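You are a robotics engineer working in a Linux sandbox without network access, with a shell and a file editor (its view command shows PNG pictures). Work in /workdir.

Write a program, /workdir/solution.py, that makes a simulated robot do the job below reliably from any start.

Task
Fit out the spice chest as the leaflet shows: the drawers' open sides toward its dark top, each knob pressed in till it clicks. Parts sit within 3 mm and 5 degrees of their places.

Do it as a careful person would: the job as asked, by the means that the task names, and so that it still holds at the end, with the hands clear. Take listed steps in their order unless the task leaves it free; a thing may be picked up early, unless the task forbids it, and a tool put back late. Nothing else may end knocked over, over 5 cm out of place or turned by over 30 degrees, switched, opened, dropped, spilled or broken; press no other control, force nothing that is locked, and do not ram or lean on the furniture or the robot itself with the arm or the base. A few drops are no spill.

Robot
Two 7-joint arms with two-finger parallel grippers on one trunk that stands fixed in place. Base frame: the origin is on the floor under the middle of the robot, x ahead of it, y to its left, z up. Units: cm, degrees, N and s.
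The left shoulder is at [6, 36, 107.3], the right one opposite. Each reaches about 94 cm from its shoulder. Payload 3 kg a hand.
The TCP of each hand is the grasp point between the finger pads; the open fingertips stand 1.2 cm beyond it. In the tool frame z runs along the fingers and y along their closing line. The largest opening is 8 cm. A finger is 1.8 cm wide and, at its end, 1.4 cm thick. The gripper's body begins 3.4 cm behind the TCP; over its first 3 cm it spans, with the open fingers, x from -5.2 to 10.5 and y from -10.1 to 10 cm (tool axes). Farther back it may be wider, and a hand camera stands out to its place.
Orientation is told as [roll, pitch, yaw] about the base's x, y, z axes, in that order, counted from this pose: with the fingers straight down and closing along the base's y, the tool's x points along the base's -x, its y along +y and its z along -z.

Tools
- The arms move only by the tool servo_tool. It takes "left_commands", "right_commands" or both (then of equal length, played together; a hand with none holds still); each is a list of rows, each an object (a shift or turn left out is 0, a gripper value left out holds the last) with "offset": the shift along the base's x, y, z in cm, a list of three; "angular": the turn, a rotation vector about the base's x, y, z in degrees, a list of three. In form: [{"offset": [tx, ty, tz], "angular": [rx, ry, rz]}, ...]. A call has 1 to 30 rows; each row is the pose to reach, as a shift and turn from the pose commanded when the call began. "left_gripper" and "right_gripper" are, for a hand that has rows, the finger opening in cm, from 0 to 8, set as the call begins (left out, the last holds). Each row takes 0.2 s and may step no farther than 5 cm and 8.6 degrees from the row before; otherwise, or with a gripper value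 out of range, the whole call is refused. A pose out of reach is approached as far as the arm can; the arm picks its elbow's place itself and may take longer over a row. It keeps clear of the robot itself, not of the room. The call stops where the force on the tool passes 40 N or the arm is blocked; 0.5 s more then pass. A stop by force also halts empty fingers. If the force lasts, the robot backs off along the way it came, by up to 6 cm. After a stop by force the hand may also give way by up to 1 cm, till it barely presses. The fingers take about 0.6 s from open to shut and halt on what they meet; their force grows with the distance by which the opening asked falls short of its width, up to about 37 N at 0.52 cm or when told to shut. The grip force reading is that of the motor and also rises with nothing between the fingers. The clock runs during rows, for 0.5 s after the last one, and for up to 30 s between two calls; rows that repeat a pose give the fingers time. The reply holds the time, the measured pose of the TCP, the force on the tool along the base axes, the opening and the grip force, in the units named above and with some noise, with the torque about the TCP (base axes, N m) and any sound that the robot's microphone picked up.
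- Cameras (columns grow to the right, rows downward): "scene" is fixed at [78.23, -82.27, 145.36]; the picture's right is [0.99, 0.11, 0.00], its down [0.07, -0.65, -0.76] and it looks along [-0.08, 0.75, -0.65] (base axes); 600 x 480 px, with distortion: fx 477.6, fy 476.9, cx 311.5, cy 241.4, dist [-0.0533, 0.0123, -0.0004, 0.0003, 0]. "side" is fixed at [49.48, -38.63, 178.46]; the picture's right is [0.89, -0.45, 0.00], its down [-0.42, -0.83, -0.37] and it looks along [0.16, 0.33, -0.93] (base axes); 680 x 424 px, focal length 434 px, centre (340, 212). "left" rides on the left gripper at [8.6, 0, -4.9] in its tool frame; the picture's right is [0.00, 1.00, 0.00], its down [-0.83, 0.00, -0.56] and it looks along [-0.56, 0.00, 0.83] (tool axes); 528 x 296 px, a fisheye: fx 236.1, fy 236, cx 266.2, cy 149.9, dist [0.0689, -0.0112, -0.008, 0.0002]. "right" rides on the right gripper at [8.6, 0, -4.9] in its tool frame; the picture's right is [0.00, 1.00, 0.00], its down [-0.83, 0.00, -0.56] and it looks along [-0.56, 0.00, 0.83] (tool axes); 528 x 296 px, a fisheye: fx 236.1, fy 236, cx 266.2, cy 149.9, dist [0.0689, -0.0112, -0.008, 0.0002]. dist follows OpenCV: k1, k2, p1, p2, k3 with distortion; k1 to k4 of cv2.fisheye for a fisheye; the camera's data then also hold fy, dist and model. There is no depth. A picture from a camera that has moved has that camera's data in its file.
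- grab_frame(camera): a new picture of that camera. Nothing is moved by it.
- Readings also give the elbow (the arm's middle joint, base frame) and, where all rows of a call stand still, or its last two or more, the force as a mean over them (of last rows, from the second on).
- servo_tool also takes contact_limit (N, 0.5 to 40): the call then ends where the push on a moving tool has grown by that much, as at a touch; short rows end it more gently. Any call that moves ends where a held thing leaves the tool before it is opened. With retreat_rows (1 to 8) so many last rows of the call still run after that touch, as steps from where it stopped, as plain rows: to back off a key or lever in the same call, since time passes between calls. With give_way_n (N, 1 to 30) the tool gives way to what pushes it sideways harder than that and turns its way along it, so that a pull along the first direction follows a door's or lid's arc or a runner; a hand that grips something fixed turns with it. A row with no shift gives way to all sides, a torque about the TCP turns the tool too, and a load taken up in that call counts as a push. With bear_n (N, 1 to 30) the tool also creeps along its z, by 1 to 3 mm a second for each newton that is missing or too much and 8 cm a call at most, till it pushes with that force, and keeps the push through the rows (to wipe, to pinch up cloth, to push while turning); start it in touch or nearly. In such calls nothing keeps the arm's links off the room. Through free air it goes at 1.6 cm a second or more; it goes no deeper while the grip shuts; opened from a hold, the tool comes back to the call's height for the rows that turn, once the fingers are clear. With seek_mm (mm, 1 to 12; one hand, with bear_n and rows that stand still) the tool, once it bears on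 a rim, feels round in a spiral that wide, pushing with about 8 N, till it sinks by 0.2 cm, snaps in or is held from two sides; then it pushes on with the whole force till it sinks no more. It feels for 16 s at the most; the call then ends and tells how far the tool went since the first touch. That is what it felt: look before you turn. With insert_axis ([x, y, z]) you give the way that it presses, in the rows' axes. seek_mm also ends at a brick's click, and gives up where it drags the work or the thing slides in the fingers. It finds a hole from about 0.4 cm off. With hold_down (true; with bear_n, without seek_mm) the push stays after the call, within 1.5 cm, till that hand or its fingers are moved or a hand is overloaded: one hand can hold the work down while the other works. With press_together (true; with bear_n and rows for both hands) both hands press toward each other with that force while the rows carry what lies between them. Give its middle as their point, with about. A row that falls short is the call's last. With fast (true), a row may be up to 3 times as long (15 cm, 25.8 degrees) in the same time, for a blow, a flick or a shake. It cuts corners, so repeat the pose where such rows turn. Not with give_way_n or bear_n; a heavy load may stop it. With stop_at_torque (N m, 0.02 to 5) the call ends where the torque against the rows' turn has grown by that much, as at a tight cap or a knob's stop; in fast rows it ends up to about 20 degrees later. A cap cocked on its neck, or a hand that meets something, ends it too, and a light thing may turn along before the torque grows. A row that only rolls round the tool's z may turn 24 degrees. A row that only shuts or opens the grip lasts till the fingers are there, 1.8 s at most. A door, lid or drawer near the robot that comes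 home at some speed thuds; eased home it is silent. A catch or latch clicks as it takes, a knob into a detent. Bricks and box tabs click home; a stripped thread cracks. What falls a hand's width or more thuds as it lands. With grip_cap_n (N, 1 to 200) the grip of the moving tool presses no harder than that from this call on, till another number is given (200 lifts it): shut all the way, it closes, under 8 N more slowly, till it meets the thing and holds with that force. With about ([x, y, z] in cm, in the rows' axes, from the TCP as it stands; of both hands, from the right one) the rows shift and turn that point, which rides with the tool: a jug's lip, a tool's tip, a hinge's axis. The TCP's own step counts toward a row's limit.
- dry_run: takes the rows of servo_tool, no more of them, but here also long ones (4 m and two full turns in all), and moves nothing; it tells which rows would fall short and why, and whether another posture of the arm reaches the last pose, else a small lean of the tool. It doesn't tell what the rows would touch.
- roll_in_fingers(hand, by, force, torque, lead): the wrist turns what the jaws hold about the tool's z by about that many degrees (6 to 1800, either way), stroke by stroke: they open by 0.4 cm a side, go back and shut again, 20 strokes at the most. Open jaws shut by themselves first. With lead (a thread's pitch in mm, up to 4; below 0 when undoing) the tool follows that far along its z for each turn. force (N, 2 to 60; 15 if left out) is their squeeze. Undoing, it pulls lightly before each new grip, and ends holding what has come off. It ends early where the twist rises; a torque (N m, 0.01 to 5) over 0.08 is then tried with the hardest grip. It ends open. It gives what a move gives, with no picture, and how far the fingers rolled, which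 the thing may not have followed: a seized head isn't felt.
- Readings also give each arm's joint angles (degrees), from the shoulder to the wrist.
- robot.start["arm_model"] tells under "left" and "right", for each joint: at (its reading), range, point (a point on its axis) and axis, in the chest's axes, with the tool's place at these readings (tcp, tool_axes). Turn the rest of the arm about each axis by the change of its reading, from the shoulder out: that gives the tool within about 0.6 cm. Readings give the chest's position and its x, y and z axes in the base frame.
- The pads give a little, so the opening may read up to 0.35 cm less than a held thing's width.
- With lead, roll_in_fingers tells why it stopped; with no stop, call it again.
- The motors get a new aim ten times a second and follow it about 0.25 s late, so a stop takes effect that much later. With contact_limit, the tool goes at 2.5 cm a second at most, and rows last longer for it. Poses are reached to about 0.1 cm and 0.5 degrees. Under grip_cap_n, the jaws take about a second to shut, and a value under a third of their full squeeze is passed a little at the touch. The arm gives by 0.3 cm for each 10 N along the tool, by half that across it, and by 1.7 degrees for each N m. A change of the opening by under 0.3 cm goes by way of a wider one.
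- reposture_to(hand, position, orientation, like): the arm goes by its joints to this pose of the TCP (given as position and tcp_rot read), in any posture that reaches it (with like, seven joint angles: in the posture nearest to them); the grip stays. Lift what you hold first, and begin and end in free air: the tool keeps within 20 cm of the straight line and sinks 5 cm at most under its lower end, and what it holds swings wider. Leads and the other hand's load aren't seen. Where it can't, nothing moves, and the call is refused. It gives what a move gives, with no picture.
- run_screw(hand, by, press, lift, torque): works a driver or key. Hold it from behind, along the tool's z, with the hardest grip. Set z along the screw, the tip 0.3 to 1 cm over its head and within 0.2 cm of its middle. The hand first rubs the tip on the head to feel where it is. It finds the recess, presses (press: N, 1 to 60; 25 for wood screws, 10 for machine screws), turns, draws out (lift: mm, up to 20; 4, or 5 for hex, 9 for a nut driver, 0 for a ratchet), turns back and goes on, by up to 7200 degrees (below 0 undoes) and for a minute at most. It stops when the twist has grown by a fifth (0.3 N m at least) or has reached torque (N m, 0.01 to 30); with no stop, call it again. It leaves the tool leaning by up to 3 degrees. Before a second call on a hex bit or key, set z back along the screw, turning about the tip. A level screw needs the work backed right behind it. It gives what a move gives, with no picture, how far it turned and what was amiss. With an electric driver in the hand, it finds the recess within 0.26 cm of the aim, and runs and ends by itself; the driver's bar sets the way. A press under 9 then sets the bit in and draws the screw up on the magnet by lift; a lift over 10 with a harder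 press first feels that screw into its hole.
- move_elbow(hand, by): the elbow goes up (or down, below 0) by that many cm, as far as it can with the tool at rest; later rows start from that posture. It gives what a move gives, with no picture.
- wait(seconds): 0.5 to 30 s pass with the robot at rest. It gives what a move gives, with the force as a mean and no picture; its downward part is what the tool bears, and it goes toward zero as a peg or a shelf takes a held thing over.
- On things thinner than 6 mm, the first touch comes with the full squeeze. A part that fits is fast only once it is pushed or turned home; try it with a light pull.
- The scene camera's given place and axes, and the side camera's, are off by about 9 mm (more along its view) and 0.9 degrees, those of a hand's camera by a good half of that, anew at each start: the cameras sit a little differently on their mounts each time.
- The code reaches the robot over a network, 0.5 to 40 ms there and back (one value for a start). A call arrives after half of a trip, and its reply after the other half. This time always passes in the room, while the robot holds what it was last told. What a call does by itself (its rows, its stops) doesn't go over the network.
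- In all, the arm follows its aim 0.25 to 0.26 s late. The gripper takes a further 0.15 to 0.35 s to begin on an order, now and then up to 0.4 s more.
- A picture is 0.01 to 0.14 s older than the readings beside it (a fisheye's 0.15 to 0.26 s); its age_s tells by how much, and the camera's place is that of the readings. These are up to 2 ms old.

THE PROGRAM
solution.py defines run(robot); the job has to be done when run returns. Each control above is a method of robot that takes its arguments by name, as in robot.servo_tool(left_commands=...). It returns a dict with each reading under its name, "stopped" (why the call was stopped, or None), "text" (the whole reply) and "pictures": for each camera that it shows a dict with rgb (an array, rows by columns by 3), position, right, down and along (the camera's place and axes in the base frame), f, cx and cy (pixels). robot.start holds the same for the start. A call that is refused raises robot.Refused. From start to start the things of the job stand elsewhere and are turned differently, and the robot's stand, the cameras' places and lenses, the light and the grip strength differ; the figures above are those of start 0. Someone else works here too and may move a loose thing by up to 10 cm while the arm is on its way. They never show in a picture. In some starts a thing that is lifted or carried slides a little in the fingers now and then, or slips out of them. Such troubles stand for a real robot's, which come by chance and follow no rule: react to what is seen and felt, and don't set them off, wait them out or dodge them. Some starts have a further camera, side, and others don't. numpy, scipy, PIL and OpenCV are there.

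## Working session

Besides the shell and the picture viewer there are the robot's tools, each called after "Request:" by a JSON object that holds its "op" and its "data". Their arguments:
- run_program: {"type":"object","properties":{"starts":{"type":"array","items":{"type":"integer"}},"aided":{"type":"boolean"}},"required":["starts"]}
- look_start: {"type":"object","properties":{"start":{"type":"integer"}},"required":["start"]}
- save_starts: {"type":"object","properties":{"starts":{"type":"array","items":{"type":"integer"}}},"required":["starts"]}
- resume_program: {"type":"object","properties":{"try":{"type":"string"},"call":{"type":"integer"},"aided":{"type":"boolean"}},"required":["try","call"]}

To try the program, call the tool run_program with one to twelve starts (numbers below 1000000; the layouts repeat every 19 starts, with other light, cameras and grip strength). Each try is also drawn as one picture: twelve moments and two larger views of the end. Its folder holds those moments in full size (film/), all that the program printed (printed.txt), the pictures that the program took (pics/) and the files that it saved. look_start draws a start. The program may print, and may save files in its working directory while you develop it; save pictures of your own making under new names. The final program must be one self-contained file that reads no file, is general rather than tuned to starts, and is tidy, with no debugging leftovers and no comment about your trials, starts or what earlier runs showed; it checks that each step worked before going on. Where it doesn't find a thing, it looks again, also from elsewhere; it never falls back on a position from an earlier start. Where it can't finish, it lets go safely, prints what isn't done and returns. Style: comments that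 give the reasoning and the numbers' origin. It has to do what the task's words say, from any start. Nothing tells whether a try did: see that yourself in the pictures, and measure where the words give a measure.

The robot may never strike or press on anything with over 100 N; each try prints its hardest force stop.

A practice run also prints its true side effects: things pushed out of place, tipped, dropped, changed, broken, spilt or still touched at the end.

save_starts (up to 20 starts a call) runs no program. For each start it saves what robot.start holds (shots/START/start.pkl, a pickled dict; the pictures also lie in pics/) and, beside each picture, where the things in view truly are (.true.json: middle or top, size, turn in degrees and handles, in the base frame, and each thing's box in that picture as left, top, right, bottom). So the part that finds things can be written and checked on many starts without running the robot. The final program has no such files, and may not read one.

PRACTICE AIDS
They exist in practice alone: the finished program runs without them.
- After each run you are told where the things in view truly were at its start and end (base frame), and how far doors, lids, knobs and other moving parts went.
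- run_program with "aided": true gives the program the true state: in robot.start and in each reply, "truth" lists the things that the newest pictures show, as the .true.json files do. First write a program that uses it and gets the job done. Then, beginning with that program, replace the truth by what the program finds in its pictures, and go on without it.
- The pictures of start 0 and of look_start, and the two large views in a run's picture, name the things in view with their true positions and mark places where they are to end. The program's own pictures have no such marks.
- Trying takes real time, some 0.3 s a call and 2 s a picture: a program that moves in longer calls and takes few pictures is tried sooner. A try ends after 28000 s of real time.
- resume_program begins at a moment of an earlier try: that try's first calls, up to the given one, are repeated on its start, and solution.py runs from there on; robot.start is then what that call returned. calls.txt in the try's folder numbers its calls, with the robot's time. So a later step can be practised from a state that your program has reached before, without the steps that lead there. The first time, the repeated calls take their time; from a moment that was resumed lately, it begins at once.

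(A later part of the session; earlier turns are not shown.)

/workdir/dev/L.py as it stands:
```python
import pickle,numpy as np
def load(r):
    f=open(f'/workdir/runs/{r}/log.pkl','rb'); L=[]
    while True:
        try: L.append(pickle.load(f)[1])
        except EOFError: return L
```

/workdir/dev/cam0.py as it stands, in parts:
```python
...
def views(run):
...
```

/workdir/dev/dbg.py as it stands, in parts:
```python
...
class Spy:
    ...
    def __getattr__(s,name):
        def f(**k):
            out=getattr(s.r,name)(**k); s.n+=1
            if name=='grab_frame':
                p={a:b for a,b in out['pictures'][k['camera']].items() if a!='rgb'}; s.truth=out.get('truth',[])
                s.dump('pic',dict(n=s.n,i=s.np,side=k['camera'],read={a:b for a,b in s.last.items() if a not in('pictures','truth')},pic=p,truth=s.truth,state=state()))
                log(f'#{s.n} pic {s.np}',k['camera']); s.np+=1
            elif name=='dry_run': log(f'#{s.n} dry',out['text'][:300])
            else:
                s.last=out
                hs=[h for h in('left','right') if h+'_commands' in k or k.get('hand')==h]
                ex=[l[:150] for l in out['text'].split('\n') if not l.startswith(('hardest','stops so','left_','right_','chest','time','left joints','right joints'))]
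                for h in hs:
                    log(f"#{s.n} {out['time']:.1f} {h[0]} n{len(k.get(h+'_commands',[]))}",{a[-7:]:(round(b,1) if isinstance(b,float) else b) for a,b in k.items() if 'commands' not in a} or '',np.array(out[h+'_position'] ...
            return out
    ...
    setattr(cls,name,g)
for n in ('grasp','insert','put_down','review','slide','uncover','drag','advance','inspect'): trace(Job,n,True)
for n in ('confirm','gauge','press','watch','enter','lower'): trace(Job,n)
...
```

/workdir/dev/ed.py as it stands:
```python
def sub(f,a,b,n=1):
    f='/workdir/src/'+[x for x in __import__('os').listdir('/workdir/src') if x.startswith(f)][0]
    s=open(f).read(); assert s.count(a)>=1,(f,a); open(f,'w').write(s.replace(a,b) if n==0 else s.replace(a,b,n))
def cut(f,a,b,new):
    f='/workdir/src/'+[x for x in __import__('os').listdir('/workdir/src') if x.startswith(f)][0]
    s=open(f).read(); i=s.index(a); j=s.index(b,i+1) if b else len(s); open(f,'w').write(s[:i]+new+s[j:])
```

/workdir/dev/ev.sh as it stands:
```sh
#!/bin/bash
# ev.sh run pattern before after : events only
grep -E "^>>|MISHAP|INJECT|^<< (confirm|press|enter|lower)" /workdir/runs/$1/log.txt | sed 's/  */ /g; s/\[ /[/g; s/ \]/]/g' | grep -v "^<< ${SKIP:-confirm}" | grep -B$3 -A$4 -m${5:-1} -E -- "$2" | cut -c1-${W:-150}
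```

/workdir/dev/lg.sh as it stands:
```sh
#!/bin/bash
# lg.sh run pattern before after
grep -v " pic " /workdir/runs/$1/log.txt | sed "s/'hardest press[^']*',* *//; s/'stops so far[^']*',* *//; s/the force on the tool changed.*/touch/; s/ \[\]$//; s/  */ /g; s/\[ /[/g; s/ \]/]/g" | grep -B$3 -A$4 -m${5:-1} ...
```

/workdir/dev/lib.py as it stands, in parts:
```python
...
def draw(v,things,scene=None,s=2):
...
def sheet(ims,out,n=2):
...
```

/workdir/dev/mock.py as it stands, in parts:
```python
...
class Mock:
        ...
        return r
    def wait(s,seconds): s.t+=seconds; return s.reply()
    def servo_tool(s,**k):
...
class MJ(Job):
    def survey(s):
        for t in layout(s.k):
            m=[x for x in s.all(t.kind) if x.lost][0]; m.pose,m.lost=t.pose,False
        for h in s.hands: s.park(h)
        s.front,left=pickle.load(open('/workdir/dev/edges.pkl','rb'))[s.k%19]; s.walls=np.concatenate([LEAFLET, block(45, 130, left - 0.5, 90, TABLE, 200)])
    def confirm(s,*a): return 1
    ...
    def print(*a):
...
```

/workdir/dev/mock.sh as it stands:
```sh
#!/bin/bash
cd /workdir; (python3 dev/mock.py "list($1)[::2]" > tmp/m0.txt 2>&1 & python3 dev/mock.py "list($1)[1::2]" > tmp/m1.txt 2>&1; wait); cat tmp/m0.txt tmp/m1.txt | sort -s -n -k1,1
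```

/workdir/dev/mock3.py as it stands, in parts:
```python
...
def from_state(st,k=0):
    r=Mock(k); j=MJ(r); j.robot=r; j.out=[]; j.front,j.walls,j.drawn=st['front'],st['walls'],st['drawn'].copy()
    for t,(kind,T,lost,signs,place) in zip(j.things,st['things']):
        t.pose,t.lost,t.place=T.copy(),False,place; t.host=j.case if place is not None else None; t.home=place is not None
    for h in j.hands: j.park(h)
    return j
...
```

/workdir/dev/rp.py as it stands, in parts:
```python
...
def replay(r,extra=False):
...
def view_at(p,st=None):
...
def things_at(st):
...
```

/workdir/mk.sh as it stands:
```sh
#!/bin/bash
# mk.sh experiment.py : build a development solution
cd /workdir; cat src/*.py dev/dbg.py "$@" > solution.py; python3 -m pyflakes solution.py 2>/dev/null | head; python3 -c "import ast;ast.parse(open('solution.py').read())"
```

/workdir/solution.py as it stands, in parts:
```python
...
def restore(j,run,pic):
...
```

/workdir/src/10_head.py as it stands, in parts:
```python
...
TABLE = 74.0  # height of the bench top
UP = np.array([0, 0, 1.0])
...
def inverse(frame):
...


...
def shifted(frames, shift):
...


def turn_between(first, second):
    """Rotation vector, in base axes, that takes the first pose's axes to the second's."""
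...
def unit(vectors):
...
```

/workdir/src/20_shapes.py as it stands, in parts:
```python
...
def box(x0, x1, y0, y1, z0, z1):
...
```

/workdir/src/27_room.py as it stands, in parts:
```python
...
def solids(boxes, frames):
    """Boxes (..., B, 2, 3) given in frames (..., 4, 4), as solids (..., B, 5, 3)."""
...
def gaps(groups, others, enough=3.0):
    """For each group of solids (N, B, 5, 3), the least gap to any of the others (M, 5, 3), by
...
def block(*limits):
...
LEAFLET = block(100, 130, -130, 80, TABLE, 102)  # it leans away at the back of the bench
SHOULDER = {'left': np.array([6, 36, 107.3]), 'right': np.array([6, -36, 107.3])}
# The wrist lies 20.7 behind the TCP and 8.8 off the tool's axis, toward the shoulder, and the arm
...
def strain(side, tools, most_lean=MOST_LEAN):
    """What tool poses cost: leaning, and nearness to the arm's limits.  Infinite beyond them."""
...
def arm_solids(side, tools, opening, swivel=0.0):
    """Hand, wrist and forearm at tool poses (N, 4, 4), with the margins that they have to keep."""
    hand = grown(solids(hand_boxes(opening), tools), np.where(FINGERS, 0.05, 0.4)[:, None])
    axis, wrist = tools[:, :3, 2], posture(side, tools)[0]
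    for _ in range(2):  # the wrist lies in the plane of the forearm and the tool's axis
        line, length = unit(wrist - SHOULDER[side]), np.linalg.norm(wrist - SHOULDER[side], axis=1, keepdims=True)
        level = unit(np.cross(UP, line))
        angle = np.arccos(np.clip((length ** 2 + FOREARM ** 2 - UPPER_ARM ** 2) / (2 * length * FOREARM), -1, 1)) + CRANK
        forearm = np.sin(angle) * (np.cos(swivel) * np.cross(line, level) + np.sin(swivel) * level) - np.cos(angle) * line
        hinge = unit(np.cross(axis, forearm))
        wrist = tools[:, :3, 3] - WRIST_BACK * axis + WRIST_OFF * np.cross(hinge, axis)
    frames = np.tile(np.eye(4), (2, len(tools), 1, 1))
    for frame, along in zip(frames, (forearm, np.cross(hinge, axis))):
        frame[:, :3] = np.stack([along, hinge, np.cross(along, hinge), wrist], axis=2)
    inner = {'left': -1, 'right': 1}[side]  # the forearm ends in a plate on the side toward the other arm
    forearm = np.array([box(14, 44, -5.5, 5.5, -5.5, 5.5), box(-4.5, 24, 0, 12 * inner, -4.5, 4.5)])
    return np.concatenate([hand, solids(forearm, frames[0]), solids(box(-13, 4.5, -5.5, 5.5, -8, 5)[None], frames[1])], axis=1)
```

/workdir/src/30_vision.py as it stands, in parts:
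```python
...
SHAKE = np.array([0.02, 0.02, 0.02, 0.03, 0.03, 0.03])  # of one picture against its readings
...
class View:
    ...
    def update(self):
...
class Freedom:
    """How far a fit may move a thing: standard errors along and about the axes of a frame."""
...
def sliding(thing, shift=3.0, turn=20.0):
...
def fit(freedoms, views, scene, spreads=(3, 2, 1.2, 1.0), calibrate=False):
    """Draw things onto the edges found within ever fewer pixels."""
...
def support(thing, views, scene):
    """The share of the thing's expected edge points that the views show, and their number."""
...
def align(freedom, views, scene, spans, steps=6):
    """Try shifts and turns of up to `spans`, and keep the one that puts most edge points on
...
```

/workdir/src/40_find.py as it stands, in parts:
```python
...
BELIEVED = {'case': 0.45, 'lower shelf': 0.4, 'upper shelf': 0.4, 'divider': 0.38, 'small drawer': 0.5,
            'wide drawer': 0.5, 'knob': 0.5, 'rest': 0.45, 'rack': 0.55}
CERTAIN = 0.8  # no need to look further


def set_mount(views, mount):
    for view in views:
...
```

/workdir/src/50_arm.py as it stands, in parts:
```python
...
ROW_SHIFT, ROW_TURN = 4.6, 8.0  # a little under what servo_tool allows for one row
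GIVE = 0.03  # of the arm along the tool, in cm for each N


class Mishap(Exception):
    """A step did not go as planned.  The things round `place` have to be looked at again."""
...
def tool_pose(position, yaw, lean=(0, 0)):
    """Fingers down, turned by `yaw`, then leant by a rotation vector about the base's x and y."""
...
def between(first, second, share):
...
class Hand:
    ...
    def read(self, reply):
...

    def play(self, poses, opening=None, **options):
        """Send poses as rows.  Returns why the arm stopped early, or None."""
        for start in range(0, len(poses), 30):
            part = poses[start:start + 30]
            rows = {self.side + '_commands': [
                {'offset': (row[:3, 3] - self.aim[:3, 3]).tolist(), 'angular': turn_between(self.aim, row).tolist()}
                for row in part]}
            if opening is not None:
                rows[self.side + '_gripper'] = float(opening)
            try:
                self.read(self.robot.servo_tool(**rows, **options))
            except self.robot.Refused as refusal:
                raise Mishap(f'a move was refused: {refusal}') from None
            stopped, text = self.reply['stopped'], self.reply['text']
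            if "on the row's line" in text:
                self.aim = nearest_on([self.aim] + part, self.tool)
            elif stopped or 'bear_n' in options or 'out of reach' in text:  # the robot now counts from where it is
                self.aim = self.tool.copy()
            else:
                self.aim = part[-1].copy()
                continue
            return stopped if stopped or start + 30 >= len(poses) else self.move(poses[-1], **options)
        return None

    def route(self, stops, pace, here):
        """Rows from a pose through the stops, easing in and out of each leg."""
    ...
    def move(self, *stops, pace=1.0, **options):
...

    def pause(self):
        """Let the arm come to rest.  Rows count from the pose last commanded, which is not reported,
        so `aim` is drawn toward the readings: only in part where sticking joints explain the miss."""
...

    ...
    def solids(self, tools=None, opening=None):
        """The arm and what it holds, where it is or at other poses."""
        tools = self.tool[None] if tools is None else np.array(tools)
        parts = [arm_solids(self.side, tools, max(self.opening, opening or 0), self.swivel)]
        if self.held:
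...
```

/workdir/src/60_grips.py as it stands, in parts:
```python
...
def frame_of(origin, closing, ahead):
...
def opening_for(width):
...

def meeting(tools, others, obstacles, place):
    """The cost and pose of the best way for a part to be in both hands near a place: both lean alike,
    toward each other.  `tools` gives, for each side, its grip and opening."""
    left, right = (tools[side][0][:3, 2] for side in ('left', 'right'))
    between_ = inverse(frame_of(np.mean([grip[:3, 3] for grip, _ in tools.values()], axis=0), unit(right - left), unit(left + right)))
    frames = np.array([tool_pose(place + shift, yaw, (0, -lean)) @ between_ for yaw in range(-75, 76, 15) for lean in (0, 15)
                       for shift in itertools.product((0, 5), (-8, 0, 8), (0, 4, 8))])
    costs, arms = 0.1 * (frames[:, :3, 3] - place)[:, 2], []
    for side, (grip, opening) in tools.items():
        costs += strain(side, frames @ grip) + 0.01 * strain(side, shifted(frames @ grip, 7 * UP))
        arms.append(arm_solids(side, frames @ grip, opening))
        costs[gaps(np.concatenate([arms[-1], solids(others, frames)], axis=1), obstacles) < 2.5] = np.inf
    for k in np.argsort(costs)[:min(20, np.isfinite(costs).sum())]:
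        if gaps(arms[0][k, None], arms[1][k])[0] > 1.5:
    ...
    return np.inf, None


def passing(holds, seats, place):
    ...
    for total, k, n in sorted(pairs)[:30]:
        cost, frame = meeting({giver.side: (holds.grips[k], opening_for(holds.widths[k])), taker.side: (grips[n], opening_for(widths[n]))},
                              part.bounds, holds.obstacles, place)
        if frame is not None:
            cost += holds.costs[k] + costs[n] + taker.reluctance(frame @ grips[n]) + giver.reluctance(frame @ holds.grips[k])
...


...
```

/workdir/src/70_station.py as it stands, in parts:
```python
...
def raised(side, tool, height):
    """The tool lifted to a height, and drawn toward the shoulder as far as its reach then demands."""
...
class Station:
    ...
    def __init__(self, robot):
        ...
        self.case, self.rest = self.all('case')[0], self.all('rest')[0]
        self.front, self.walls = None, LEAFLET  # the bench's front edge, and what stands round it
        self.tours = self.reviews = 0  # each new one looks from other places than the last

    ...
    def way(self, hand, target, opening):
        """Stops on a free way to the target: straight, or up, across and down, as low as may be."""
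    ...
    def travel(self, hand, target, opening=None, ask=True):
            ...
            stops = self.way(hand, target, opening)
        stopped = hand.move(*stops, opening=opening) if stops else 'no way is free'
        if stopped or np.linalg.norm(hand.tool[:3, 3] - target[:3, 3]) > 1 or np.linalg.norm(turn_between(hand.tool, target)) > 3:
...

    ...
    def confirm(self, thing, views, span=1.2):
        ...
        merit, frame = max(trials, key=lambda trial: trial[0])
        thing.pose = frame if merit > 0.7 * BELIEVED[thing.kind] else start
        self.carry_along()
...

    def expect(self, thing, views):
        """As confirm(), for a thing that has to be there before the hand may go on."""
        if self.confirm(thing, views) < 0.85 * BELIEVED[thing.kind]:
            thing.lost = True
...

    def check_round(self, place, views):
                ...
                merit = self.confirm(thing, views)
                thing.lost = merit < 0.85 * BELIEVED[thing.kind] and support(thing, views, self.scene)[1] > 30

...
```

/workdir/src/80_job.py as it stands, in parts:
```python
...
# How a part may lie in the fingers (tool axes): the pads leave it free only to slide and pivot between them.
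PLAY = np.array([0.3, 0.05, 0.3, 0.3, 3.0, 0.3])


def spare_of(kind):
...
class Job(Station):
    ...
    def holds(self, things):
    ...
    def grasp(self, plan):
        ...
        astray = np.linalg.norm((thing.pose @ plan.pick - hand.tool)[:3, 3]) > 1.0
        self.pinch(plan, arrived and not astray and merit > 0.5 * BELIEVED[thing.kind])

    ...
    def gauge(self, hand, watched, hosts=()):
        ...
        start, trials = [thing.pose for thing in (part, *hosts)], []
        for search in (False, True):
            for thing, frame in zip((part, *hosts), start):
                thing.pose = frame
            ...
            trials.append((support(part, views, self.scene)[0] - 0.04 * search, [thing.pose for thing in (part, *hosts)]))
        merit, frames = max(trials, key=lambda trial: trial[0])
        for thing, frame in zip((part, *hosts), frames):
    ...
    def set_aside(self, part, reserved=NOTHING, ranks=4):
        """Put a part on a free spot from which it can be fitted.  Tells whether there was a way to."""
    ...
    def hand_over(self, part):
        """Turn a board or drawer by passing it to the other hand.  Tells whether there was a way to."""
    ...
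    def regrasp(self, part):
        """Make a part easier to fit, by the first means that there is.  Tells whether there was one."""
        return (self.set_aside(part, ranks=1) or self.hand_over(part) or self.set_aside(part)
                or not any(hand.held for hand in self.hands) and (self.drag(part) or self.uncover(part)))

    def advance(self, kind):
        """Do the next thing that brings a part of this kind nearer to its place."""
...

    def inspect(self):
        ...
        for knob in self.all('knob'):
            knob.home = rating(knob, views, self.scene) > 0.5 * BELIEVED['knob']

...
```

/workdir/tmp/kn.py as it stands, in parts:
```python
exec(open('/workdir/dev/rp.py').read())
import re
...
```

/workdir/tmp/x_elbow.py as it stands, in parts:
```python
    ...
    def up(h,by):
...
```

View /workdir/tmp/a.png

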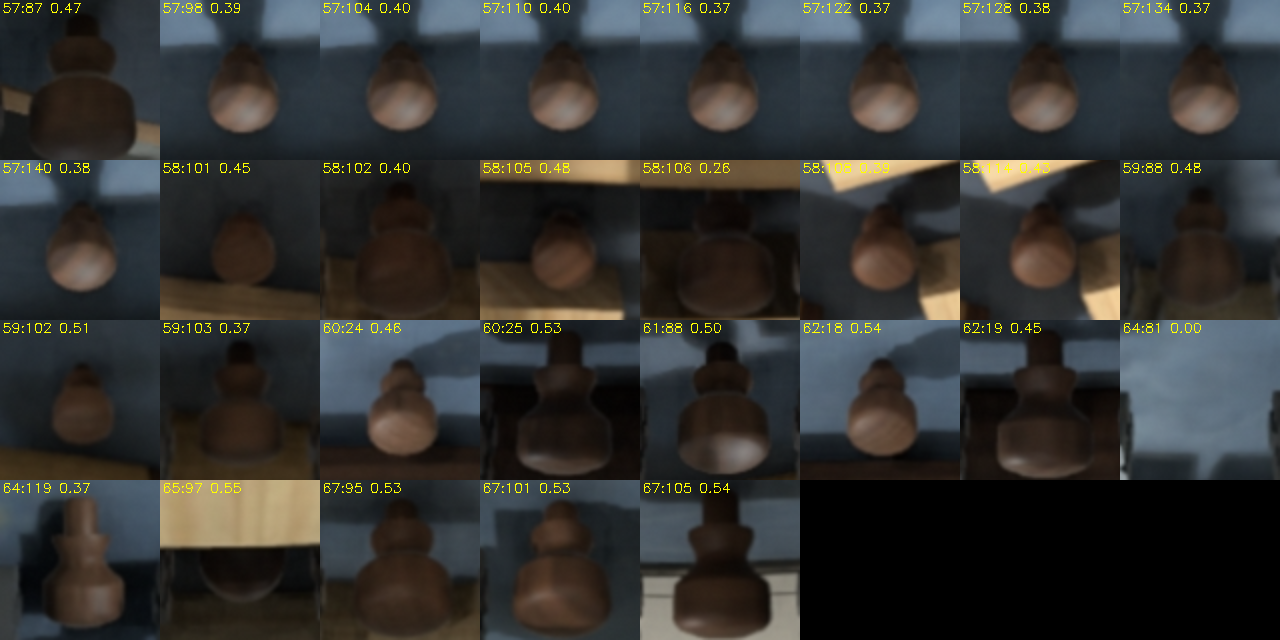

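```bash
cd /workdir && cp -r src old/src_before_elbow && cat > tmp/e.py <<'EOF'
exec(open('/workdir/dev/ed.py').read())
sub('40','''CERTAIN = 0.8  # no need to look further
''','''CERTAIN = 0.8  # no need to look further
# Ratings under which a thing that has been found is given up.  A knob in a shadow shows little outline.
DOUBTED = {kind: 0.25 if kind == 'knob' else 0.85 * least for kind, least in BELIEVED.items()}
''')
sub('70','merit > 0.7 * BELIEVED[thing.kind] else start','merit > 0.8 * DOUBTED[thing.kind] else start')
sub('70','self.confirm(thing, views) < 0.85 * BELIEVED[thing.kind]','self.confirm(thing, views) < DOUBTED[thing.kind]')
sub('70','merit < 0.85 * BELIEVED[thing.kind] and','merit < DOUBTED[thing.kind] and')
sub('80','merit > 0.5 * BELIEVED[thing.kind])','merit > 0.6 * DOUBTED[thing.kind])')
sub('80',"> 0.5 * BELIEVED['knob']","> DOUBTED['knob']")
# elbow
sub('27','''    inner = {'left': -1, 'right': 1}[side]  # the forearm ends in a plate on the side toward the other arm
    forearm = np.array([box(14, 44, -5.5, 5.5, -5.5, 5.5), box(-4.5, 24, 0, 12 * inner, -4.5, 4.5)])
''','''    # The forearm ends in a plate on the side toward the other arm; at the elbow it bulges the other way.
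    inner = {'left': -1, 'right': 1}[side]
    forearm = np.array([box(14, 44, -5.5, 5.5, -5.5, 5.5), box(-4.5, 24, 0, 12 * inner, -4.5, 4.5),
                        box(34, 42, 0, -10.5 * inner, -3, 3)])
''')
sub('27','''SHOULDER = {''','''

def walls_at(left):
    """What stands round the bench: the leaflet, and the wall on the left, which runs on past the robot."""
    return np.concatenate([LEAFLET, block(-10, 130, left, 90, TABLE, 200)])


SHOULDER = {''')
sub('70','''        self.front, self.walls = None, LEAFLET  # the bench's front edge, and what stands round it
''','''        # The bench's front edge, and the walls: until they are seen, as near as a parked hand allows.
        self.front, self.walls = None, walls_at(50)
''')
sub('70','''np.concatenate([LEAFLET, block(45, 130, left - 0.5, 90, TABLE, 200)])''','walls_at(left - 0.5)')
sub('70','''hand.move(*stops, opening=opening) if stops''','''hand.roam(stops, opening, self.walls[1:]) if stops''')
sub('50','''    def pause(self):''','''    def roam(self, stops, opening, wall):
        """A long move.  As the wrist turns, the arm lets its elbow drift aside by up to 1 cm a row, toward
        the wall or down onto the things.  So it goes in stages, and the elbow is raised in between."""
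        rows = self.route(stops, 1.0, self.aim)
        while rows:
            count = int(max(4, gaps(self.solids(), wall, 15.0)[0]))
            if stopped := self.play(rows[:count], opening):
                return stopped
            if abs(self.swivel) > MOST_SWIVEL:
                self.call(self.robot.move_elbow, hand=self.side, by=20)
            rows, opening = self.route(rows[count:count + 1], 1.05, self.aim) + rows[count + 1:], None
        return None

    def pause(self):''')
sub('50','''            try:
                self.read(self.robot.servo_tool(**rows, **options))
            except self.robot.Refused as refusal:
                raise Mishap(f'a move was refused: {refusal}') from None
''','''            self.call(self.robot.servo_tool, **rows, **options)
''')
sub('50','''    def play(self, poses''','''    def call(self, control, **arguments):
        try:
            self.read(control(**arguments))
        except self.robot.Refused as refusal:
            raise Mishap(f'a move was refused: {refusal}') from None

    def play(self, poses''')
sub('50','''GIVE = 0.03  # of the arm along the tool, in cm for each N
''','''MOST_SWIVEL = np.radians(10)  # takes the elbow up to 4 cm aside
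''')
sub('50','''        """The arm and what it holds, where it is or at other poses."""
        tools = self.tool[None] if tools is None else np.array(tools)
        parts = [arm_solids(self.side, tools, max(self.opening, opening or 0), self.swivel)]''','''        """The arm and what it holds: where it is, or at other poses with the elbow raised."""
        tools, swivel = (self.tool[None], self.swivel) if tools is None else (np.array(tools), 0.0)
        parts = [arm_solids(self.side, tools, max(self.opening, opening or 0), swivel)]''')
EOF
python3 tmp/e.py; grep -n "GIVE" src/*.py; sed -i 's/s.walls=np.concatenate(\[LEAFLET, block(45, 130, left - 0.5, 90, TABLE, 200)\])/s.walls=walls_at(left-.5)/' dev/mock.py; sed -i "s/    def wait(s,seconds)/    def move_elbow(s,**k): return s.reply()\n    def wait(s,seconds)/" dev/mock.py
sed -i "s/j.front,j.walls,j.drawn=st\['front'\],st\['walls'\],st\['drawn'\]/j.front,j.walls,j.drawn=st['front'],walls_at(st['walls'][1,3,1]-st['walls'][1,4,1]),st['drawn']/" dev/dbg.py dev/mock3.py; grep -c walls_at dev/dbg.py dev/mock3.py dev/mock.py dev/mock2.py; grep -n "walls" dev/mock2.py | cut -c1-200
W=200 dev/lg.sh 017_start58 "gauge.* = 0\.[23]" 6 3 3
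```

```text
dev/dbg.py:1
dev/mock3.py:1
dev/mock.py:1
dev/mock2.py:0
5:for name,sc,idx,front,walls in D[int(sys.argv[1])::2]:
10:    j.things=[Thing(k,p) for k,p in sc]; j.case=j.things[0]; j.rest=j.all('rest')[0]; j.front,j.walls=front,walls; t=j.things[idx]
#332 494.4 r n5 [89.23 -25.04 83.27] [-9.9 7.3 121.3] F [-0.1 1.2 -1.] o 4.59 
>> insert right [-3.95 5.4 0.58]
#333 500.7 r n28 [72.62 -9.42 89.98] [0.1 7.5 -39.3] F [0.3 0.5 -0.3] o 4.57 
#334 502.5 l n6 {'gripper': 8.0} [78.42 8.5 96.45] [29.2 -23.6 -147.] F [0.3 -1. -0.2] o 7.99 
<< watch right [72.82 -9.27 81.38] = True 
<< confirm case@[71.9 -1.5 78.1] = 0.75 moved [0.05 -0.02] 0.3
<< gauge right True = 0.32 hold [-0.17 0.06 0.33 -0.14 -0.52 0.3] case [0.03 -0.02] 0.3 in case [-3.98 5.59 8.82]
#339 506.1 r n1 [72.71 -9.25 89.15] [-0.3 8. -38.8] F [0.7 0.1 -0.9] o 4.57 
#341 510.0 r n12 {'t_limit': 2.5} [72.86 -9.22 88.09] [-0.3 7.9 -38.8] F [0. -1.2 0.9] o 4.57 ["stopped in row 12 (right hand): touch
<< enter right 7.00 0 = True 
<< confirm case@[71.9 -1.5 78.1] = 0.76 moved [0.02 0.03] 0.0
<< gauge right True = 0.28 hold [0.18 -0. -0.48 -0.18 1.02 0.02] case [0.02 0.03] 0.0 in case [-3.82 5.37 7.46]
<< lower right True = False 
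#346 513.9 r n3 [72.86 -9.25 89.65] [-0.3 7.9 -38.9] F [-1.1 0. -0.3] o 4.57 
<< confirm case@[71.9 -1.5 78.1] = 0.73 moved [0. -0.01] 0.0
<< gauge right True = 0.35 hold [0.65 0. 0.64 0.01 -0.35 0.16] case [-0.03 0.02] -0.1 in case [-3.16 5.39 8.45]
#351 517.5 r n1 [73.44 -9.74 89.11] [-0.4 7.4 -38.9] F [-0.6 0.1 -0.6] o 4.57 
#353 520.6 r n12 {'t_limit': 2.5} [73.3 -9.68 88.63] [-0.4 7.4 -38.8] F [-0.5 -0.9 0.3] o 4.57 ["stopped in row 8 (right hand): touch
#354 526.0 r n24 {'bear_n': 3} [73.4 -9.68 88.58] [-0.2 7.1 -38.8] F [0.6 -1.1 2.2] o 4.58 
```

```bash
cd /workdir && sed -i 's/j.front,j.walls=front,walls;/j.front,j.walls=front,walls_at(walls[1,3,1]-walls[1,4,1]);/' dev/mock2.py; grep -E "^#33[5-9] pic|^#34[0-9] pic|^#35[0-9] pic" runs/017_start58/log.txt; W=160 dev/lg.sh 017_start58 "^#354" 0 32 1 | grep -v "^#"; W=200 dev/lg.sh 017_start58 "^#332" 12 0 1
```

```text
#336 pic 70 right
#338 pic 71 left
#343 pic 72 right
#345 pic 73 left
#348 pic 74 right
#350 pic 75 left
#357 pic 76 right
#359 pic 77 left
<< enter right 7.00 1 = False 
<< confirm case@[71.8 -1.5 78.1] = 0.75 moved [0.01 -0.04] 0.1
<< gauge right True = 0.29 hold [0.05 -0.01 -0.05 -0.06 2.25 0.19] case [-0. -0.03] 0.0 in case [-3.63 5.39 9.03]
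<< enter right 7.00 2 = False 
<< confirm case@[71.9 -1.5 78.1] = 0.74 moved [0.03 -0.02] 0.1
<< gauge right True = 0.34 hold [-0.68 0.08 -0.36 -0.25 -0.71 0.27] case [0.01 -0.03] 0.1 in case [-4.81 5.36 9.35]
<< enter right 7.00 3 = True 
<< confirm case@[71.9 -1.1 78.1] = 0.76 moved [0.1 0.37] -0.1
<< gauge right True = 0.47 hold [0.1 0.03 -0.13 -0.26 1.14 0.18] case [0.09 0.37] -0.1 in case [-3.82 5.8 5.87]
<< lower right True = False 
!! MISHAP insert the small drawer does not go in [71.94 -1.13 78.07]
>> review [71.94 -1.13 78.07]
<< confirm case@[71.7 -1.2 78.1] = 0.80 moved [-0.25 -0.03] -0.3
<< confirm knob@[67.7 15.6 75.5] = 0.82 moved [0.08 -0.05] 0.1
STOCK c(71.7,-1.2,140) wd(65.4,-34.4,91)[-7. 1.] r(63.0,25.5,90) r(78.0,22.2,90) k(64.7,41.4,18) k(73.0,35.2,31) k(58.0,23.9,-7) k(67.7,26.1,2) k(67.7,15.6,-18)
>> advance small drawer
>> insert right [-3.95 5.4 0.58]
#320 479.5 r n11 {'t_limit': 6} [65.31 -3.22 83.17] [0. 0. 140.7] F [-1.3 0.7 -0.9] o 0.0 
#321 481.9 r n11 {'t_limit': 8} [65.33 -3.17 82.83] [0. 0. 140.8] F [-1. -0.3 0.9] o 0.0 ["stopped in row 9 (right hand): touch
#322 482.6 r n1 [65.44 -3.28 86.59] [-0.1 0.1 140.7] F [-1.2 -0.4 -0.5] o 0.0 
<< press right small drawer@[65.4 -3.1 78.2] = 
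>> advance small drawer
>> grasp right small drawer@[90.3 -26.5 77.6] cost 4.7 w 4.5 at [89.34 -25.01 80.8] [-1. -12. 122.]
#323 484.8 r n8 {'gripper': 6.0} [88.1 -25.71 87.68] [-10. 7.7 120.8] F [1.1 0.2 0.3] o 5.98 
<< confirm small drawer@[90.2 -26.6 77.6] = 0.86 moved [-0.08 -0.03] 0.3
#326 487.2 r n4 [88.96 -25.31 83.32] [-9.9 7.7 121.3] F [-0.9 -0.2 -0.7] o 5.98 
#328 490.1 r n7 {'t_limit': 5} [89.18 -25.06 80.82] [-9.9 7.7 121.3] F [-0.1 -0.8 -0.1] o 5.98 
<< confirm small drawer@[90.1 -26.5 77.6] = 0.77 moved [-0.02 0.04] 0.1
#331 492.9 r n1 {'gripper': 0.0} [89.19 -25.08 80.77] [-9.9 7.3 121.3] F [0.1 -0.3 -0.7] o 4.59 
#332 494.4 r n5 [89.23 -25.04 83.27] [-9.9 7.3 121.3] F [-0.1 1.2 -1.] o 4.59 
```

```bash
cd /workdir && cat > tmp/sk.py <<'EOF'
exec(open('/workdir/dev/rp.py').read())
def test(r,a,b):
    P={p['i']:p for p in replay(r)}; st=P[a]['state']; views=[view_at(P[i],st) for i in (a,b)]; views[1].slack=5*SHAKE
    th=things_at(st); h=st['hands'][P[a]['side']]; part=th[h['held']]; tool=views[0].tool; start=tool@h['hold']; sc=[t for t in th if not t.lost]
    for name,play,spans in (('plain',PLAY,[]),('search',PLAY,[(0.9,0,0.9,0,9,0)]),('loose',PLAY+[0,.1,0,6,0,1],[]),('loose2',PLAY+[0,.1,0,6,0,1],[(0,0,0.9,9,9,0)]),('loose3',PLAY+[0,.1,0,6,0,1],[(0.9,0,0.9,9,9,0)])):
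        part.pose=start; t0=time.time()
        for v in views: v.shake[:]=0; v.update()
        for s in spans: align(Freedom(part,tool,play),views,sc,s)
        fit([Freedom(part,tool,play),sliding(th[0],.3,1)],views,sc,(3,2,1.2,1))
        print(r,a,name,f'{support(part,views,sc)[0]:.2f}',(inverse(tool)@part.pose-h['hold'])[:3,3].round(2),turn_between(h['hold'],inverse(tool)@part.pose).round(1),f'{time.time()-t0:.1f}')
    return [draw(v,[part],sc) for v in views]
for a in (70,72,74,76): ims=test('017_start58',a,a+1)
sheet(ims,'a.png',1)
EOF
python3 tmp/sk.py;  grep -h "<< gauge" runs/017_*/log.txt | sed 's/.* = //' | awk '{printf "%.1f\n",$1}' | sort | uniq -c
```

```text
017_start58 70 plain 0.25 [0.02 0.15 0.1 ] [-0.3  0.9  0.5] 0.3
017_start58 70 search 0.35 [-0.2   0.07  0.33] [-0.1 -0.5  0.3] 0.3
017_start58 70 loose 0.56 [-0.    1.01 -0.01] [-8.3  0.3  0.3] 0.3
017_start58 70 loose2 0.66 [-0.    1.15 -0.01] [-9.5  0.4 -0. ] 0.3
017_start58 70 loose3 0.66 [-0.    1.15 -0.01] [-9.5  0.4 -0. ] 0.7
017_start58 72 plain 0.28 [ 0.11  0.03 -0.12] [-0.1  0.4  0.1] 0.3
017_start58 72 search 0.38 [ 0.94 -0.   -0.44] [-0.   4.6 -0. ] 0.4
017_start58 72 loose 0.50 [ 0.18  0.7  -0.29] [-6.   0.6 -0.3] 0.3
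017_start58 72 loose2 0.67 [ 0.26  1.04 -0.36] [-9.1  1.1 -0.6] 0.3
017_start58 72 loose3 0.65 [ 0.24  1.02 -0.38] [-9.   0.9 -0.3] 0.5
017_start58 74 plain 0.22 [0.01 0.04 0.05] [-0.2  0.1  0.1] 0.3
017_start58 74 search 0.31 [0.86 0.02 0.25] [-0.1  6.2  0. ] 0.3
017_start58 74 loose 0.57 [-0.01  0.92  0.12] [-7.9 -0.2  0.1] 0.3
017_start58 74 loose2 0.59 [0.16 0.98 0.23] [-8.3  1.5 -0.4] 0.3
017_start58 74 loose3 0.59 [0.16 0.97 0.22] [-8.3  1.5 -0.4] 0.7
017_start58 76 plain 0.29 [ 0.19 -0.02 -0.03] [-0.1  2.2  0.2] 0.3
017_start58 76 search 0.37 [-0.67  0.06 -0.36] [-0.2  0.1  0.1] 0.3
017_start58 76 loose 0.27 [ 0.2   0.03 -0.04] [-0.7  2.5  0.9] 0.3
017_start58 76 loose2 0.42 [ 0.23  0.84 -0.33] [-7.2  0.7 -1. ] 0.3
017_start58 76 loose3 0.64 [-0.65  0.79 -0.47] [-6.9  0.2 -0.6] 0.5
      5 0.3
      3 0.5
     14 0.6
     77 0.7
    100 0.8
     29 0.9
      1 1.0
```

```bash
cd /workdir && cat > tmp/e.py <<'EOF'
exec(open('/workdir/dev/ed.py').read())
sub('80','''PLAY = np.array([0.3, 0.05, 0.3, 0.3, 3.0, 0.3])
''','''PLAY = np.array([0.3, 0.05, 0.3, 0.3, 3.0, 0.3])
ASKEW = np.array([0.3, 0.15, 0.3, 6.0, 3.0, 1.3])  # if it has jammed between them
''')
cut('80','''        for search in (False, True):
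            for thing, frame in zip((part, *hosts), start):''','''        merit, frames = max(trials''','''        for doubt, (play, spans) in enumerate(((PLAY, ()), (PLAY, (0.9, 0, 0.9, 0, 9, 0)), (ASKEW, (0.9, 0, 0.9, 9, 9, 0)))):
            if play is ASKEW and max(merit for merit, _ in trials) > 0.5:  # rightly gauged, it has 0.6 and more
                break
            for thing, frame in zip((part, *hosts), start):
                thing.pose = frame
            if spans:
                align(Freedom(part, hand.tool, play), views, self.scene, spans)
            freedoms = [sliding(host, 0.3, 1) if host is self.case else sliding(host, 0.1, 0.5) for host in hosts]
            fit([Freedom(part, hand.tool, play)] + freedoms, views, self.scene, (3, 2, 1.2, 1.0))
            trials.append((support(part, views, self.scene)[0] - 0.05 * doubt, [thing.pose for thing in (part, *hosts)]))
''')
cut('60','''    left, right = (tools[side][0]''','''    for k in np.argsort(costs)[:min(20''','''    left, right = (tools[side][0][:3, 2] for side in ('left', 'right'))
    middle = frame_of(np.mean([grip[:3, 3] for grip, _ in tools.values()], axis=0), unit(right - left), unit(left + right))
    frames = np.array([tool_pose(place + shift, yaw, (0, -lean)) for yaw in range(-75, 76, 15) for lean in (0, 15)
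                       for shift in itertools.product((0, 5), (-8, 0, 8), (0, 4, 8))]) @ inverse(middle)
    costs, arms = 0.1 * (frames[:, :3, 3] - place)[:, 2], []
    for side, (grip, opening) in tools.items():
        costs += strain(side, frames @ grip) + 0.01 * strain(side, shifted(frames @ grip, 7 * UP))
        arms.append(arm_solids(side, frames @ grip, opening))
        costs[gaps(np.concatenate([arms[-1], solids(part.bounds, frames)], axis=1), obstacles) < 2.5] = np.inf
''')
sub('60','def meeting(tools, others, obstacles, place):','def meeting(part, tools, obstacles, place):')
sub('60','''        cost, frame = meeting({giver.side: (holds.grips[k], opening_for(holds.widths[k])), taker.side: (grips[n], opening_for(widths[n]))},
                              part.bounds, holds.obstacles, place)
''','''        both = {giver.side: (holds.grips[k], opening_for(holds.widths[k])), taker.side: (grips[n], opening_for(widths[n]))}
        cost, frame = meeting(part, both, holds.obstacles, place)
''')
EOF
python3 tmp/e.py; sed -i "s/for n in ('grasp','insert'/for n in ('hand_over','grasp','insert'/" dev/dbg.py
sed -i "s/hs=\[h for h in('left','right') if h+'_commands' in k or k.get('hand')==h\]/hs=[h for h in('left','right') if h+'_commands' in k or k.get('hand')==h]; k={a:b for a,b in k.items() if a!='hand'}/" dev/dbg.py
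time dev/mock.sh "range(19)" | cut -c1-260
```

```text
0 OK cpu32 t490 n245 Rsd >[70,-42] Lsd >[62,40] Rc ~case[-12,0] Lls8° Lus Ld Ld Rsd Rsd Lsd Rsd Rwd Lk Lk Lk8° Lk8° Lk15° 
1 OK cpu34 t419 n211 Lc ~case[-5,0] Lus ~rest[-1,0] Lls Lus Ld Ld Rsd Rsd Rsd Rsd12°sk10(4.7) Rwd8° Lk nw Lk nw Lk nw Lk nw Lk15°(3.7) 
2 OK cpu16 t445 n223 Rwd >[62,-22] Lc ~case[-4,0] Lus ~rest[-4,1] Lls Lus Ld Ld Rsd Rsd Rsd Rsd Rwd8° Lk Lk Lk Lk nw Lk15° 
3 OK cpu19 t484 n235 Rsd >[78,-38] Lk23°(5.6) >[68,20] Lc8° ~case[-11,-12] Lus ~rest[-3,1] Lls4°sk4 Lus Ld Ld Rsd Rsdx Rsd15° Rsd15° Rwd8° Lk nw Lk nw Lk Lk Lk15° 
4 OK cpu17 t430 n213 Lus ~rest[-5,1] Lls Lus ~rest[1,0] Lus Ld Ld Rsd Rsd Rsd8° Rsd15°x Rwd Lk Lk Lk nw Lk Lk8° 
5 OK cpu16 t453 n229 Rk22° >[60,-34] nw Lc ~case[-3,-1] Lus ~rest[-2,0] Lls Lus Ld Ld Rsd Rsd Rsd8° Rsd15°x Rwd8° Rk nw Lk Lk Lk Lk8° 
6 OK cpu17 t483 n242 Rk >[66,-34] nw Lk >[70,42] nw Lc ~case[-7,0] Lls Lus Ld Ld Rsd Rsd Rsdx Rsd15°x Lwd8° Rk Lk Lk Lk Lk15° 
7 OK cpu14 t407 n205 Lc ~case[-4,-2] Lus ~rest[-3,0] Lls8° Lus Ld Ld Lsd Rsd Rsd Rsd15°x(3.4) Rwd Lk nw Lk nw Lk nw Lk Lk37°(6.3) 
8 OK cpu35 t464 n237 Lus ~rest[-3,0] Lls Lus Ld Ld Rsd Rsd Rsd Rsd15°x Rwd Lk Lk Lk Rk Rc(5.0) ~case[-1,-12] Lk38°(7.6) 
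9 OK cpu18 t464 n229 Rsd >[62,-36] Rsd >[72,-44] Lc ~case[-4,-3] Lls Lus Ld Ld Rsd Rsd Rsd Rsdx Rwd9°sk5 Lk Lk Lk Lk Lk15° 
10 OK cpu14 t457 n223 Rwd >[66,-44] Lc ~case[-5,0] Lls Lus Ld Ld Rsd Rsd Rsd Rsd31°sk10(7.7) >[80,-22] Rsd8° Rwd Lk nw Lk nw Lk nw Lk Lk23°(3.7) 
11 OK cpu23 t452 n228 Lk8° >[60,46] nw Lus ~rest[-5,0] Lls Lus ~rest[1,0] Lus Ld Ld Rsd Rsd Rsd8° Rsdx Rwd Lk Lk Lk Lk drag[4. 0.] Lk 
12 OK cpu16 t467 n231 Lk23°(4.3) >[60,-26] Lc ~case[-4,-2] Lus ~rest[-1,1] Lls8° Lus Ld Ld Lsd Rsd Rsd15°x Rsd22°(3.4) >[80,-24] Rsd Rwd8° Rk Lk nw Lk nw Lk nw Lk23°(3.6) 
13 OK cpu18 t447 n219 Rwd >[62,-30] Lc ~case[-5,0] Lls8° Lus Ld Ld Lsd Rsd Rsd Rsd25°sk10(7.2) Rwd Lk nw Lk Lk8° nw Lk8° Lk15° 
14 OK cpu18 t418 n209 Lus ~rest[-3,0] Lls8° Lus Ld Ld Rsd Rsd Rsd15°(3.9) Rsd30°x(7.5) Rwd Lk Lk Lk Lk Lk23°(4.1) 
15 OK cpu19 t509 n255 Lk >[70,42] nw Rk38°(7.5) >[64,-46] nw Rk >[78,-36] nw Lc ~case[-7,0] Lus ~rest[-2,2] Lls8° Lus Ld Ld Rsd Lsd Rsd Rsd8° Rwd8° Lk nw Rk Rk Lk8° nw Lk23°(3.1) 
16 OK cpu18 t454 n237 Rsd >[80,-48] nw Lk >[72,34] nw Rc ~case[-10,1] Lus ~rest[-1,1] Lls8° Lus Ld Ld Rsd Rsd Rsd Rsd15° Rwd Lk nw Lk Lk8° nw Lk15°(3.7) Lk45°(9.0) 
17 OK cpu19 t497 n247 Lk23°(3.7) >[76,42] nw Rk8° >[76,-44] nw Lc ~case[-6,0] Lus ~rest[-4,0] Lls Lus Ld Ld Rsd Rsd Rsd Rsd15°x Rwd8° Lk Lk Lk Rk Lk 
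18 OK cpu18 t448 n219 Rwd >[62,-24] Rsd >[66,-40] Lc ~case[-9,-11] Lls Lus Ld Ld8° Rsd Rsd Rsd7° Rsd8°x Rwd Lk nw Lk Lk Lk8° nw Lk23°(3.1) 
real	3m22.959s
user	6m6.:00s
sys	0m1.742s
```

```bash
cd /workdir && cat > tmp/e.py <<'EOF'
exec(open('/workdir/dev/ed.py').read())
cut('80','''        return (self.set_aside(part, ranks=1) or self.hand_over(part)''','''    def advance''','''        means = [functools.partial(self.set_aside, ranks=1), self.hand_over, self.set_aside]
        if not any(hand.held for hand in self.hands):  # what stands would fall over if it were dragged
            means += [self.uncover, self.drag] if part.upright else [self.drag, self.uncover]
        return any(way(part) for way in means)

''')
EOF
python3 tmp/e.py; python3 dev/mock.py "[11]" | cut -c1-250; W=170 dev/lg.sh 017_start60 "MISHAP" 2 14 1; grep -E "pic (5[0-4])" runs/017_start60/log.txt;  sed -n '1,3p;225,240p' runs/017_start60/calls.txt | cut -c1-150
```

```text
11 OK cpu34 t463 n233 Lk8° >[60,46] nw Lus ~rest[-5,0] Lls Lus ~rest[1,0] Lus Ld Ld Rsd Rsd Rsd8° Rsdx Rwd Lk Lk Lk Lk Rc(3.2) ~case[0,-7] Lk 
>> insert left [0. -2.7 0.58]
#199 349.8 l n30 [78.67 10.41 91.82] [-2.3 -1.6 -32.7] F [0. -0.2 -0.2] o 0.0 ['stopped in row 22 (left hand): the held thing left the tool; the commanded pose is now the
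!! MISHAP insert the lower shelf slipped out of the fingers [81.04 19.67 78.31]
>> review [81.04 19.67 78.31]
#200 351.6 l n6 {'gripper': 8.0} [77.55 25.81 99.35] [0. 4. -59.6] F [-0.9 0.5 0.6] o 7.97 
#203 356.6 l n17 {'gripper': 8.0} [77.42 13.38 99.39] [0.1 4. 60.4] F [0.3 -0.2 0.5] o 7.97 
<< confirm rack@[68. 35.5 75.] = 0.93 moved [-0.04 0.01] 0.1
<< confirm upper shelf@[79.9 35.4 78.2] = 0.81 moved [0.05 0.04] 0.1
<< confirm rest@[80. 35.1 75.3] = 0.86 moved [0.04 -0.] 0.1
<< confirm divider@[74.2 38.8 78.2] = 0.00 moved [0. 0.] 0.0
<< confirm divider@[73.8 32.3 78.2] = 0.83 moved [0.03 0.] 0.2
<< confirm knob@[64. 18. 75.5] = 0.87 moved [0. 0.1] -0.2
<< confirm knob@[64.5 12.3 75.5] = 0.82 moved [-0.04 0.01] -0.1
#206 361.4 l n10 {'gripper': 8.0} [73.76 19.78 99.41] [-0.1 3.9 0.2] F [-0.7 -1. -0.2] o 7.97 
#209 366.4 l n17 {'gripper': 8.0} [83.47 23.85 95.15] [-0.1 3.9 -120.2] F [0.1 -0.7 0.5] o 7.97 
#212 370.5 l n12 {'gripper': 8.0} [83.66 14.61 94.86] [-14.4 7.4 164.8] F [-0.2 -0.6 -0.9] o 7.97 
<< confirm rack@[68. 35.5 75.] = 0.96 moved [0.01 -0.] -0.1
#208 pic 50 left
#211 pic 51 left
#214 pic 52 left
#217 pic 53 right
#222 pic 54 right
1 2.8 s servo_tool
2 5.5 s servo_tool
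3 6.5 s wait
225 399.4 s servo_tool
226 405.5 s servo_tool
227 406.5 s wait
228 406.6 s grab_frame
229 407.6 s wait
230 407.6 s grab_frame
231 408.5 s servo_tool
232 409.5 s wait
233 411.9 s servo_tool
234 413.0 s servo_tool
235 414.3 s servo_tool
236 415.2 s servo_tool
237 416.2 s wait
238 416.2 s grab_frame
239 420.5 s servo_tool
240 423.7 s servo_tool
```

```bash
cd /workdir && cat > tmp/x.py <<'EOF'
def prepare(j): restore(j,'017_start60',53)
EOF
./mk.sh tmp/x.py; cp solution.py tmp/cur.py
```

```text
(no output)
```

Request:
{"op": "resume_program", "data": {"try": "017_start60", "call": 214}}

```text
start 60: the program ran to its end; ended at 1256 s after 605 calls; force stops 0; side effects: none; picture: runs/019_start60/film.png
truly, at the start (base frame, cm): spice chest case middle [82.9, 9.8, 78.1], turned 87.0 degrees; one-groove shelf middle [89.6, 33.8, 78.2], turned -94.0 degrees; two-groove shelf middle [83.6, 34.3, 78.2], turned -94.0 degrees; divider middle [77.9, 38.0, 78.2], turned -94.0 degrees; divider middle [77.4, 31.4, 78.2], turned -94.0 degrees; wide drawer middle [67.1, -25.2, 77.5], turned -84.0 degrees; small drawer middle [89.7, -30.2, 77.5], turned -47.0 degrees; small drawer middle [77.9, -24.6, 77.5], turned -163.0 degrees; small drawer middle [88.1, -12.8, 77.5], turned 157.0 degrees; small drawer middle [74.6, -12.6, 77.5], turned -13.0 degrees; drawer knob middle [69.4, 14.8, 75.5], turned 106.0 degrees; drawer knob middle [83.4, 46.4, 75.5], turned 171.0 degrees; drawer knob middle [78.4, 45.7, 75.5], turned -82.0 degrees; drawer knob middle [64.5, 12.3, 75.5], turned -151.0 degrees; drawer knob middle [64.0, 18.0, 75.5], turned 42.0 degrees
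truly, at the end (base frame, cm): spice chest case middle [72.1, -3.4, 78.1], turned 87.0 degrees; one-groove shelf middle [74.8, -3.6, 78.1], turned -93.0 degrees; two-groove shelf middle [69.3, -3.2, 78.1], turned -93.0 degrees; divider middle [72.1, -3.4, 78.1], turned 177.0 degrees; divider middle [66.7, -3.1, 78.1], turned -3.0 degrees; wide drawer middle [77.5, -3.6, 78.1], turned 87.0 degrees; small drawer middle [66.5, -6.9, 78.1], turned 87.0 degrees; small drawer middle [72.2, 0.5, 78.1], turned 87.0 degrees; small drawer middle [66.9, 0.9, 78.1], turned 87.0 degrees; small drawer middle [71.9, -7.3, 78.1], turned 87.0 degrees; drawer knob middle [66.5, -6.9, 82.2], turned 60.0 degrees; drawer knob middle [71.9, -7.3, 82.2], turned -151.0 degrees; drawer knob middle [66.9, 0.9, 82.2], turned 6.0 degrees; drawer knob middle [77.5, -3.6, 82.2], turned -124.0 degrees; drawer knob middle [72.2, 0.5, 82.2], turned 12.0 degrees; knob rack middle [68.0, 35.5, 74.9], turned -90.0 degrees
Trouble: the knob is not where it was.
The chest is fitted out.
```

```bash
cd /workdir && dev/ev.sh 019_start60 "." 0 0 1000 | grep -v "^--" | head -60; grep -c "'by': 20" runs/019_start60/log.txt; grep -c "leant" runs/019_start60/log.txt
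```

```text
>> advance lower shelf
>> hand_over lower shelf@[79.1 13.6 74.4]
>> drag lower shelf@[79.1 13.6 74.4]
>> review [75.12 17.55 74.4]
>> advance lower shelf
>> hand_over lower shelf@[78.5 20.4 74.4]
>> grasp left lower shelf@[78.5 20.4 74.4] cost 14.1 w 7.0 at [85.55 20.19 75.8] [-0. -15. -181.]
>> advance lower shelf
>> put_down right [80. -48. 81.]
>> advance lower shelf
>> grasp right lower shelf@[80. -48. 77.5] cost 0.0 w 0.8 at [80.02 -48.02 80.4] [-0. -0. 45.]
>> insert right [-0. -2.7 7.58]
<< enter right 7.00 0 = True 
<< lower right True = True 
<< press right lower shelf@[74.8 -3.4 78.1] = 
>> advance upper shelf
>> grasp left upper shelf@[79.9 35.3 78.2] cost 0.0 w 0.8 at [79.86 35.31 81.1] [0. -0. -94.]
>> insert left [0. 2.7 0.58]
<< enter left 7.00 0 = True 
<< lower left True = True 
<< press left upper shelf@[69.4 -3.3 78.1] = 
>> advance divider
>> grasp left divider@[74.2 38.8 78.2] cost 0.0 w 0.6 at [74.2 38.79 81.1] [0. -0. -95.]
>> insert left [0. 0. 0.58]
<< enter left 7.00 0 = True 
<< lower left True = True 
<< press left divider@[71.9 -3.4 78.1] = 
>> advance divider
>> grasp left divider@[73.7 32.3 78.2] cost 0.0 w 0.6 at [73.7 32.33 81.1] [0. -0. -94.]
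>> insert left [0. 5.4 0.58]
<< enter left 7.00 0 = True 
<< lower left True = True 
<< press left divider@[66.6 -3. 78.1] = 
>> advance small drawer
>> grasp right small drawer@[77.9 -38. 77.6] cost 0.2 w 4.5 at [77.93 -38.03 80.4] [-0. 0. 45.]
>> insert right [-3.95 0. 0.58]
<< enter right 7.00 0 = True 
<< lower right True = True 
<< press right small drawer@[71.8 -7.3 78.2] = 
>> advance small drawer
>> grasp right small drawer@[77.9 -24.6 77.6] cost 0.9 w 4.5 at [77.95 -24.6 80.4] [-0. -0. 196.]
>> insert right [3.95 0. 0.58]
<< enter right 7.00 0 = True 
<< lower right True = True 
<< press right small drawer@[72.2 0.6 78.2] = 
>> advance small drawer
>> grasp right small drawer@[89.6 -30.1 77.6] cost 2.5 w 4.5 at [87.83 -28.16 80.8] [-11. -10. -48.]
>> insert right [-3.95 5.4 0.58]
<< enter right 7.00 0 = True 
<< lower right True = True 
<< press right small drawer@[66.4 -7. 78.2] = 
>> advance small drawer
>> grasp right small drawer@[88.1 -12.8 77.6] cost 2.6 w 4.5 at [85.64 -11.7 80.8] [-6. -14. 156.]
>> insert right [3.95 5.4 0.58]
<< enter right 7.00 0 = True 
<< lower right True = True 
<< press right small drawer@[66.8 1. 78.2] = 
>> advance wide drawer
>> grasp right wide drawer@[67.1 -25.1 77.6] cost 0.9 w 4.5 at [67.07 -25.14 80.4] [-0. 0. -84.]
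>> insert right [0. -5.4 0.58]
37
0
```

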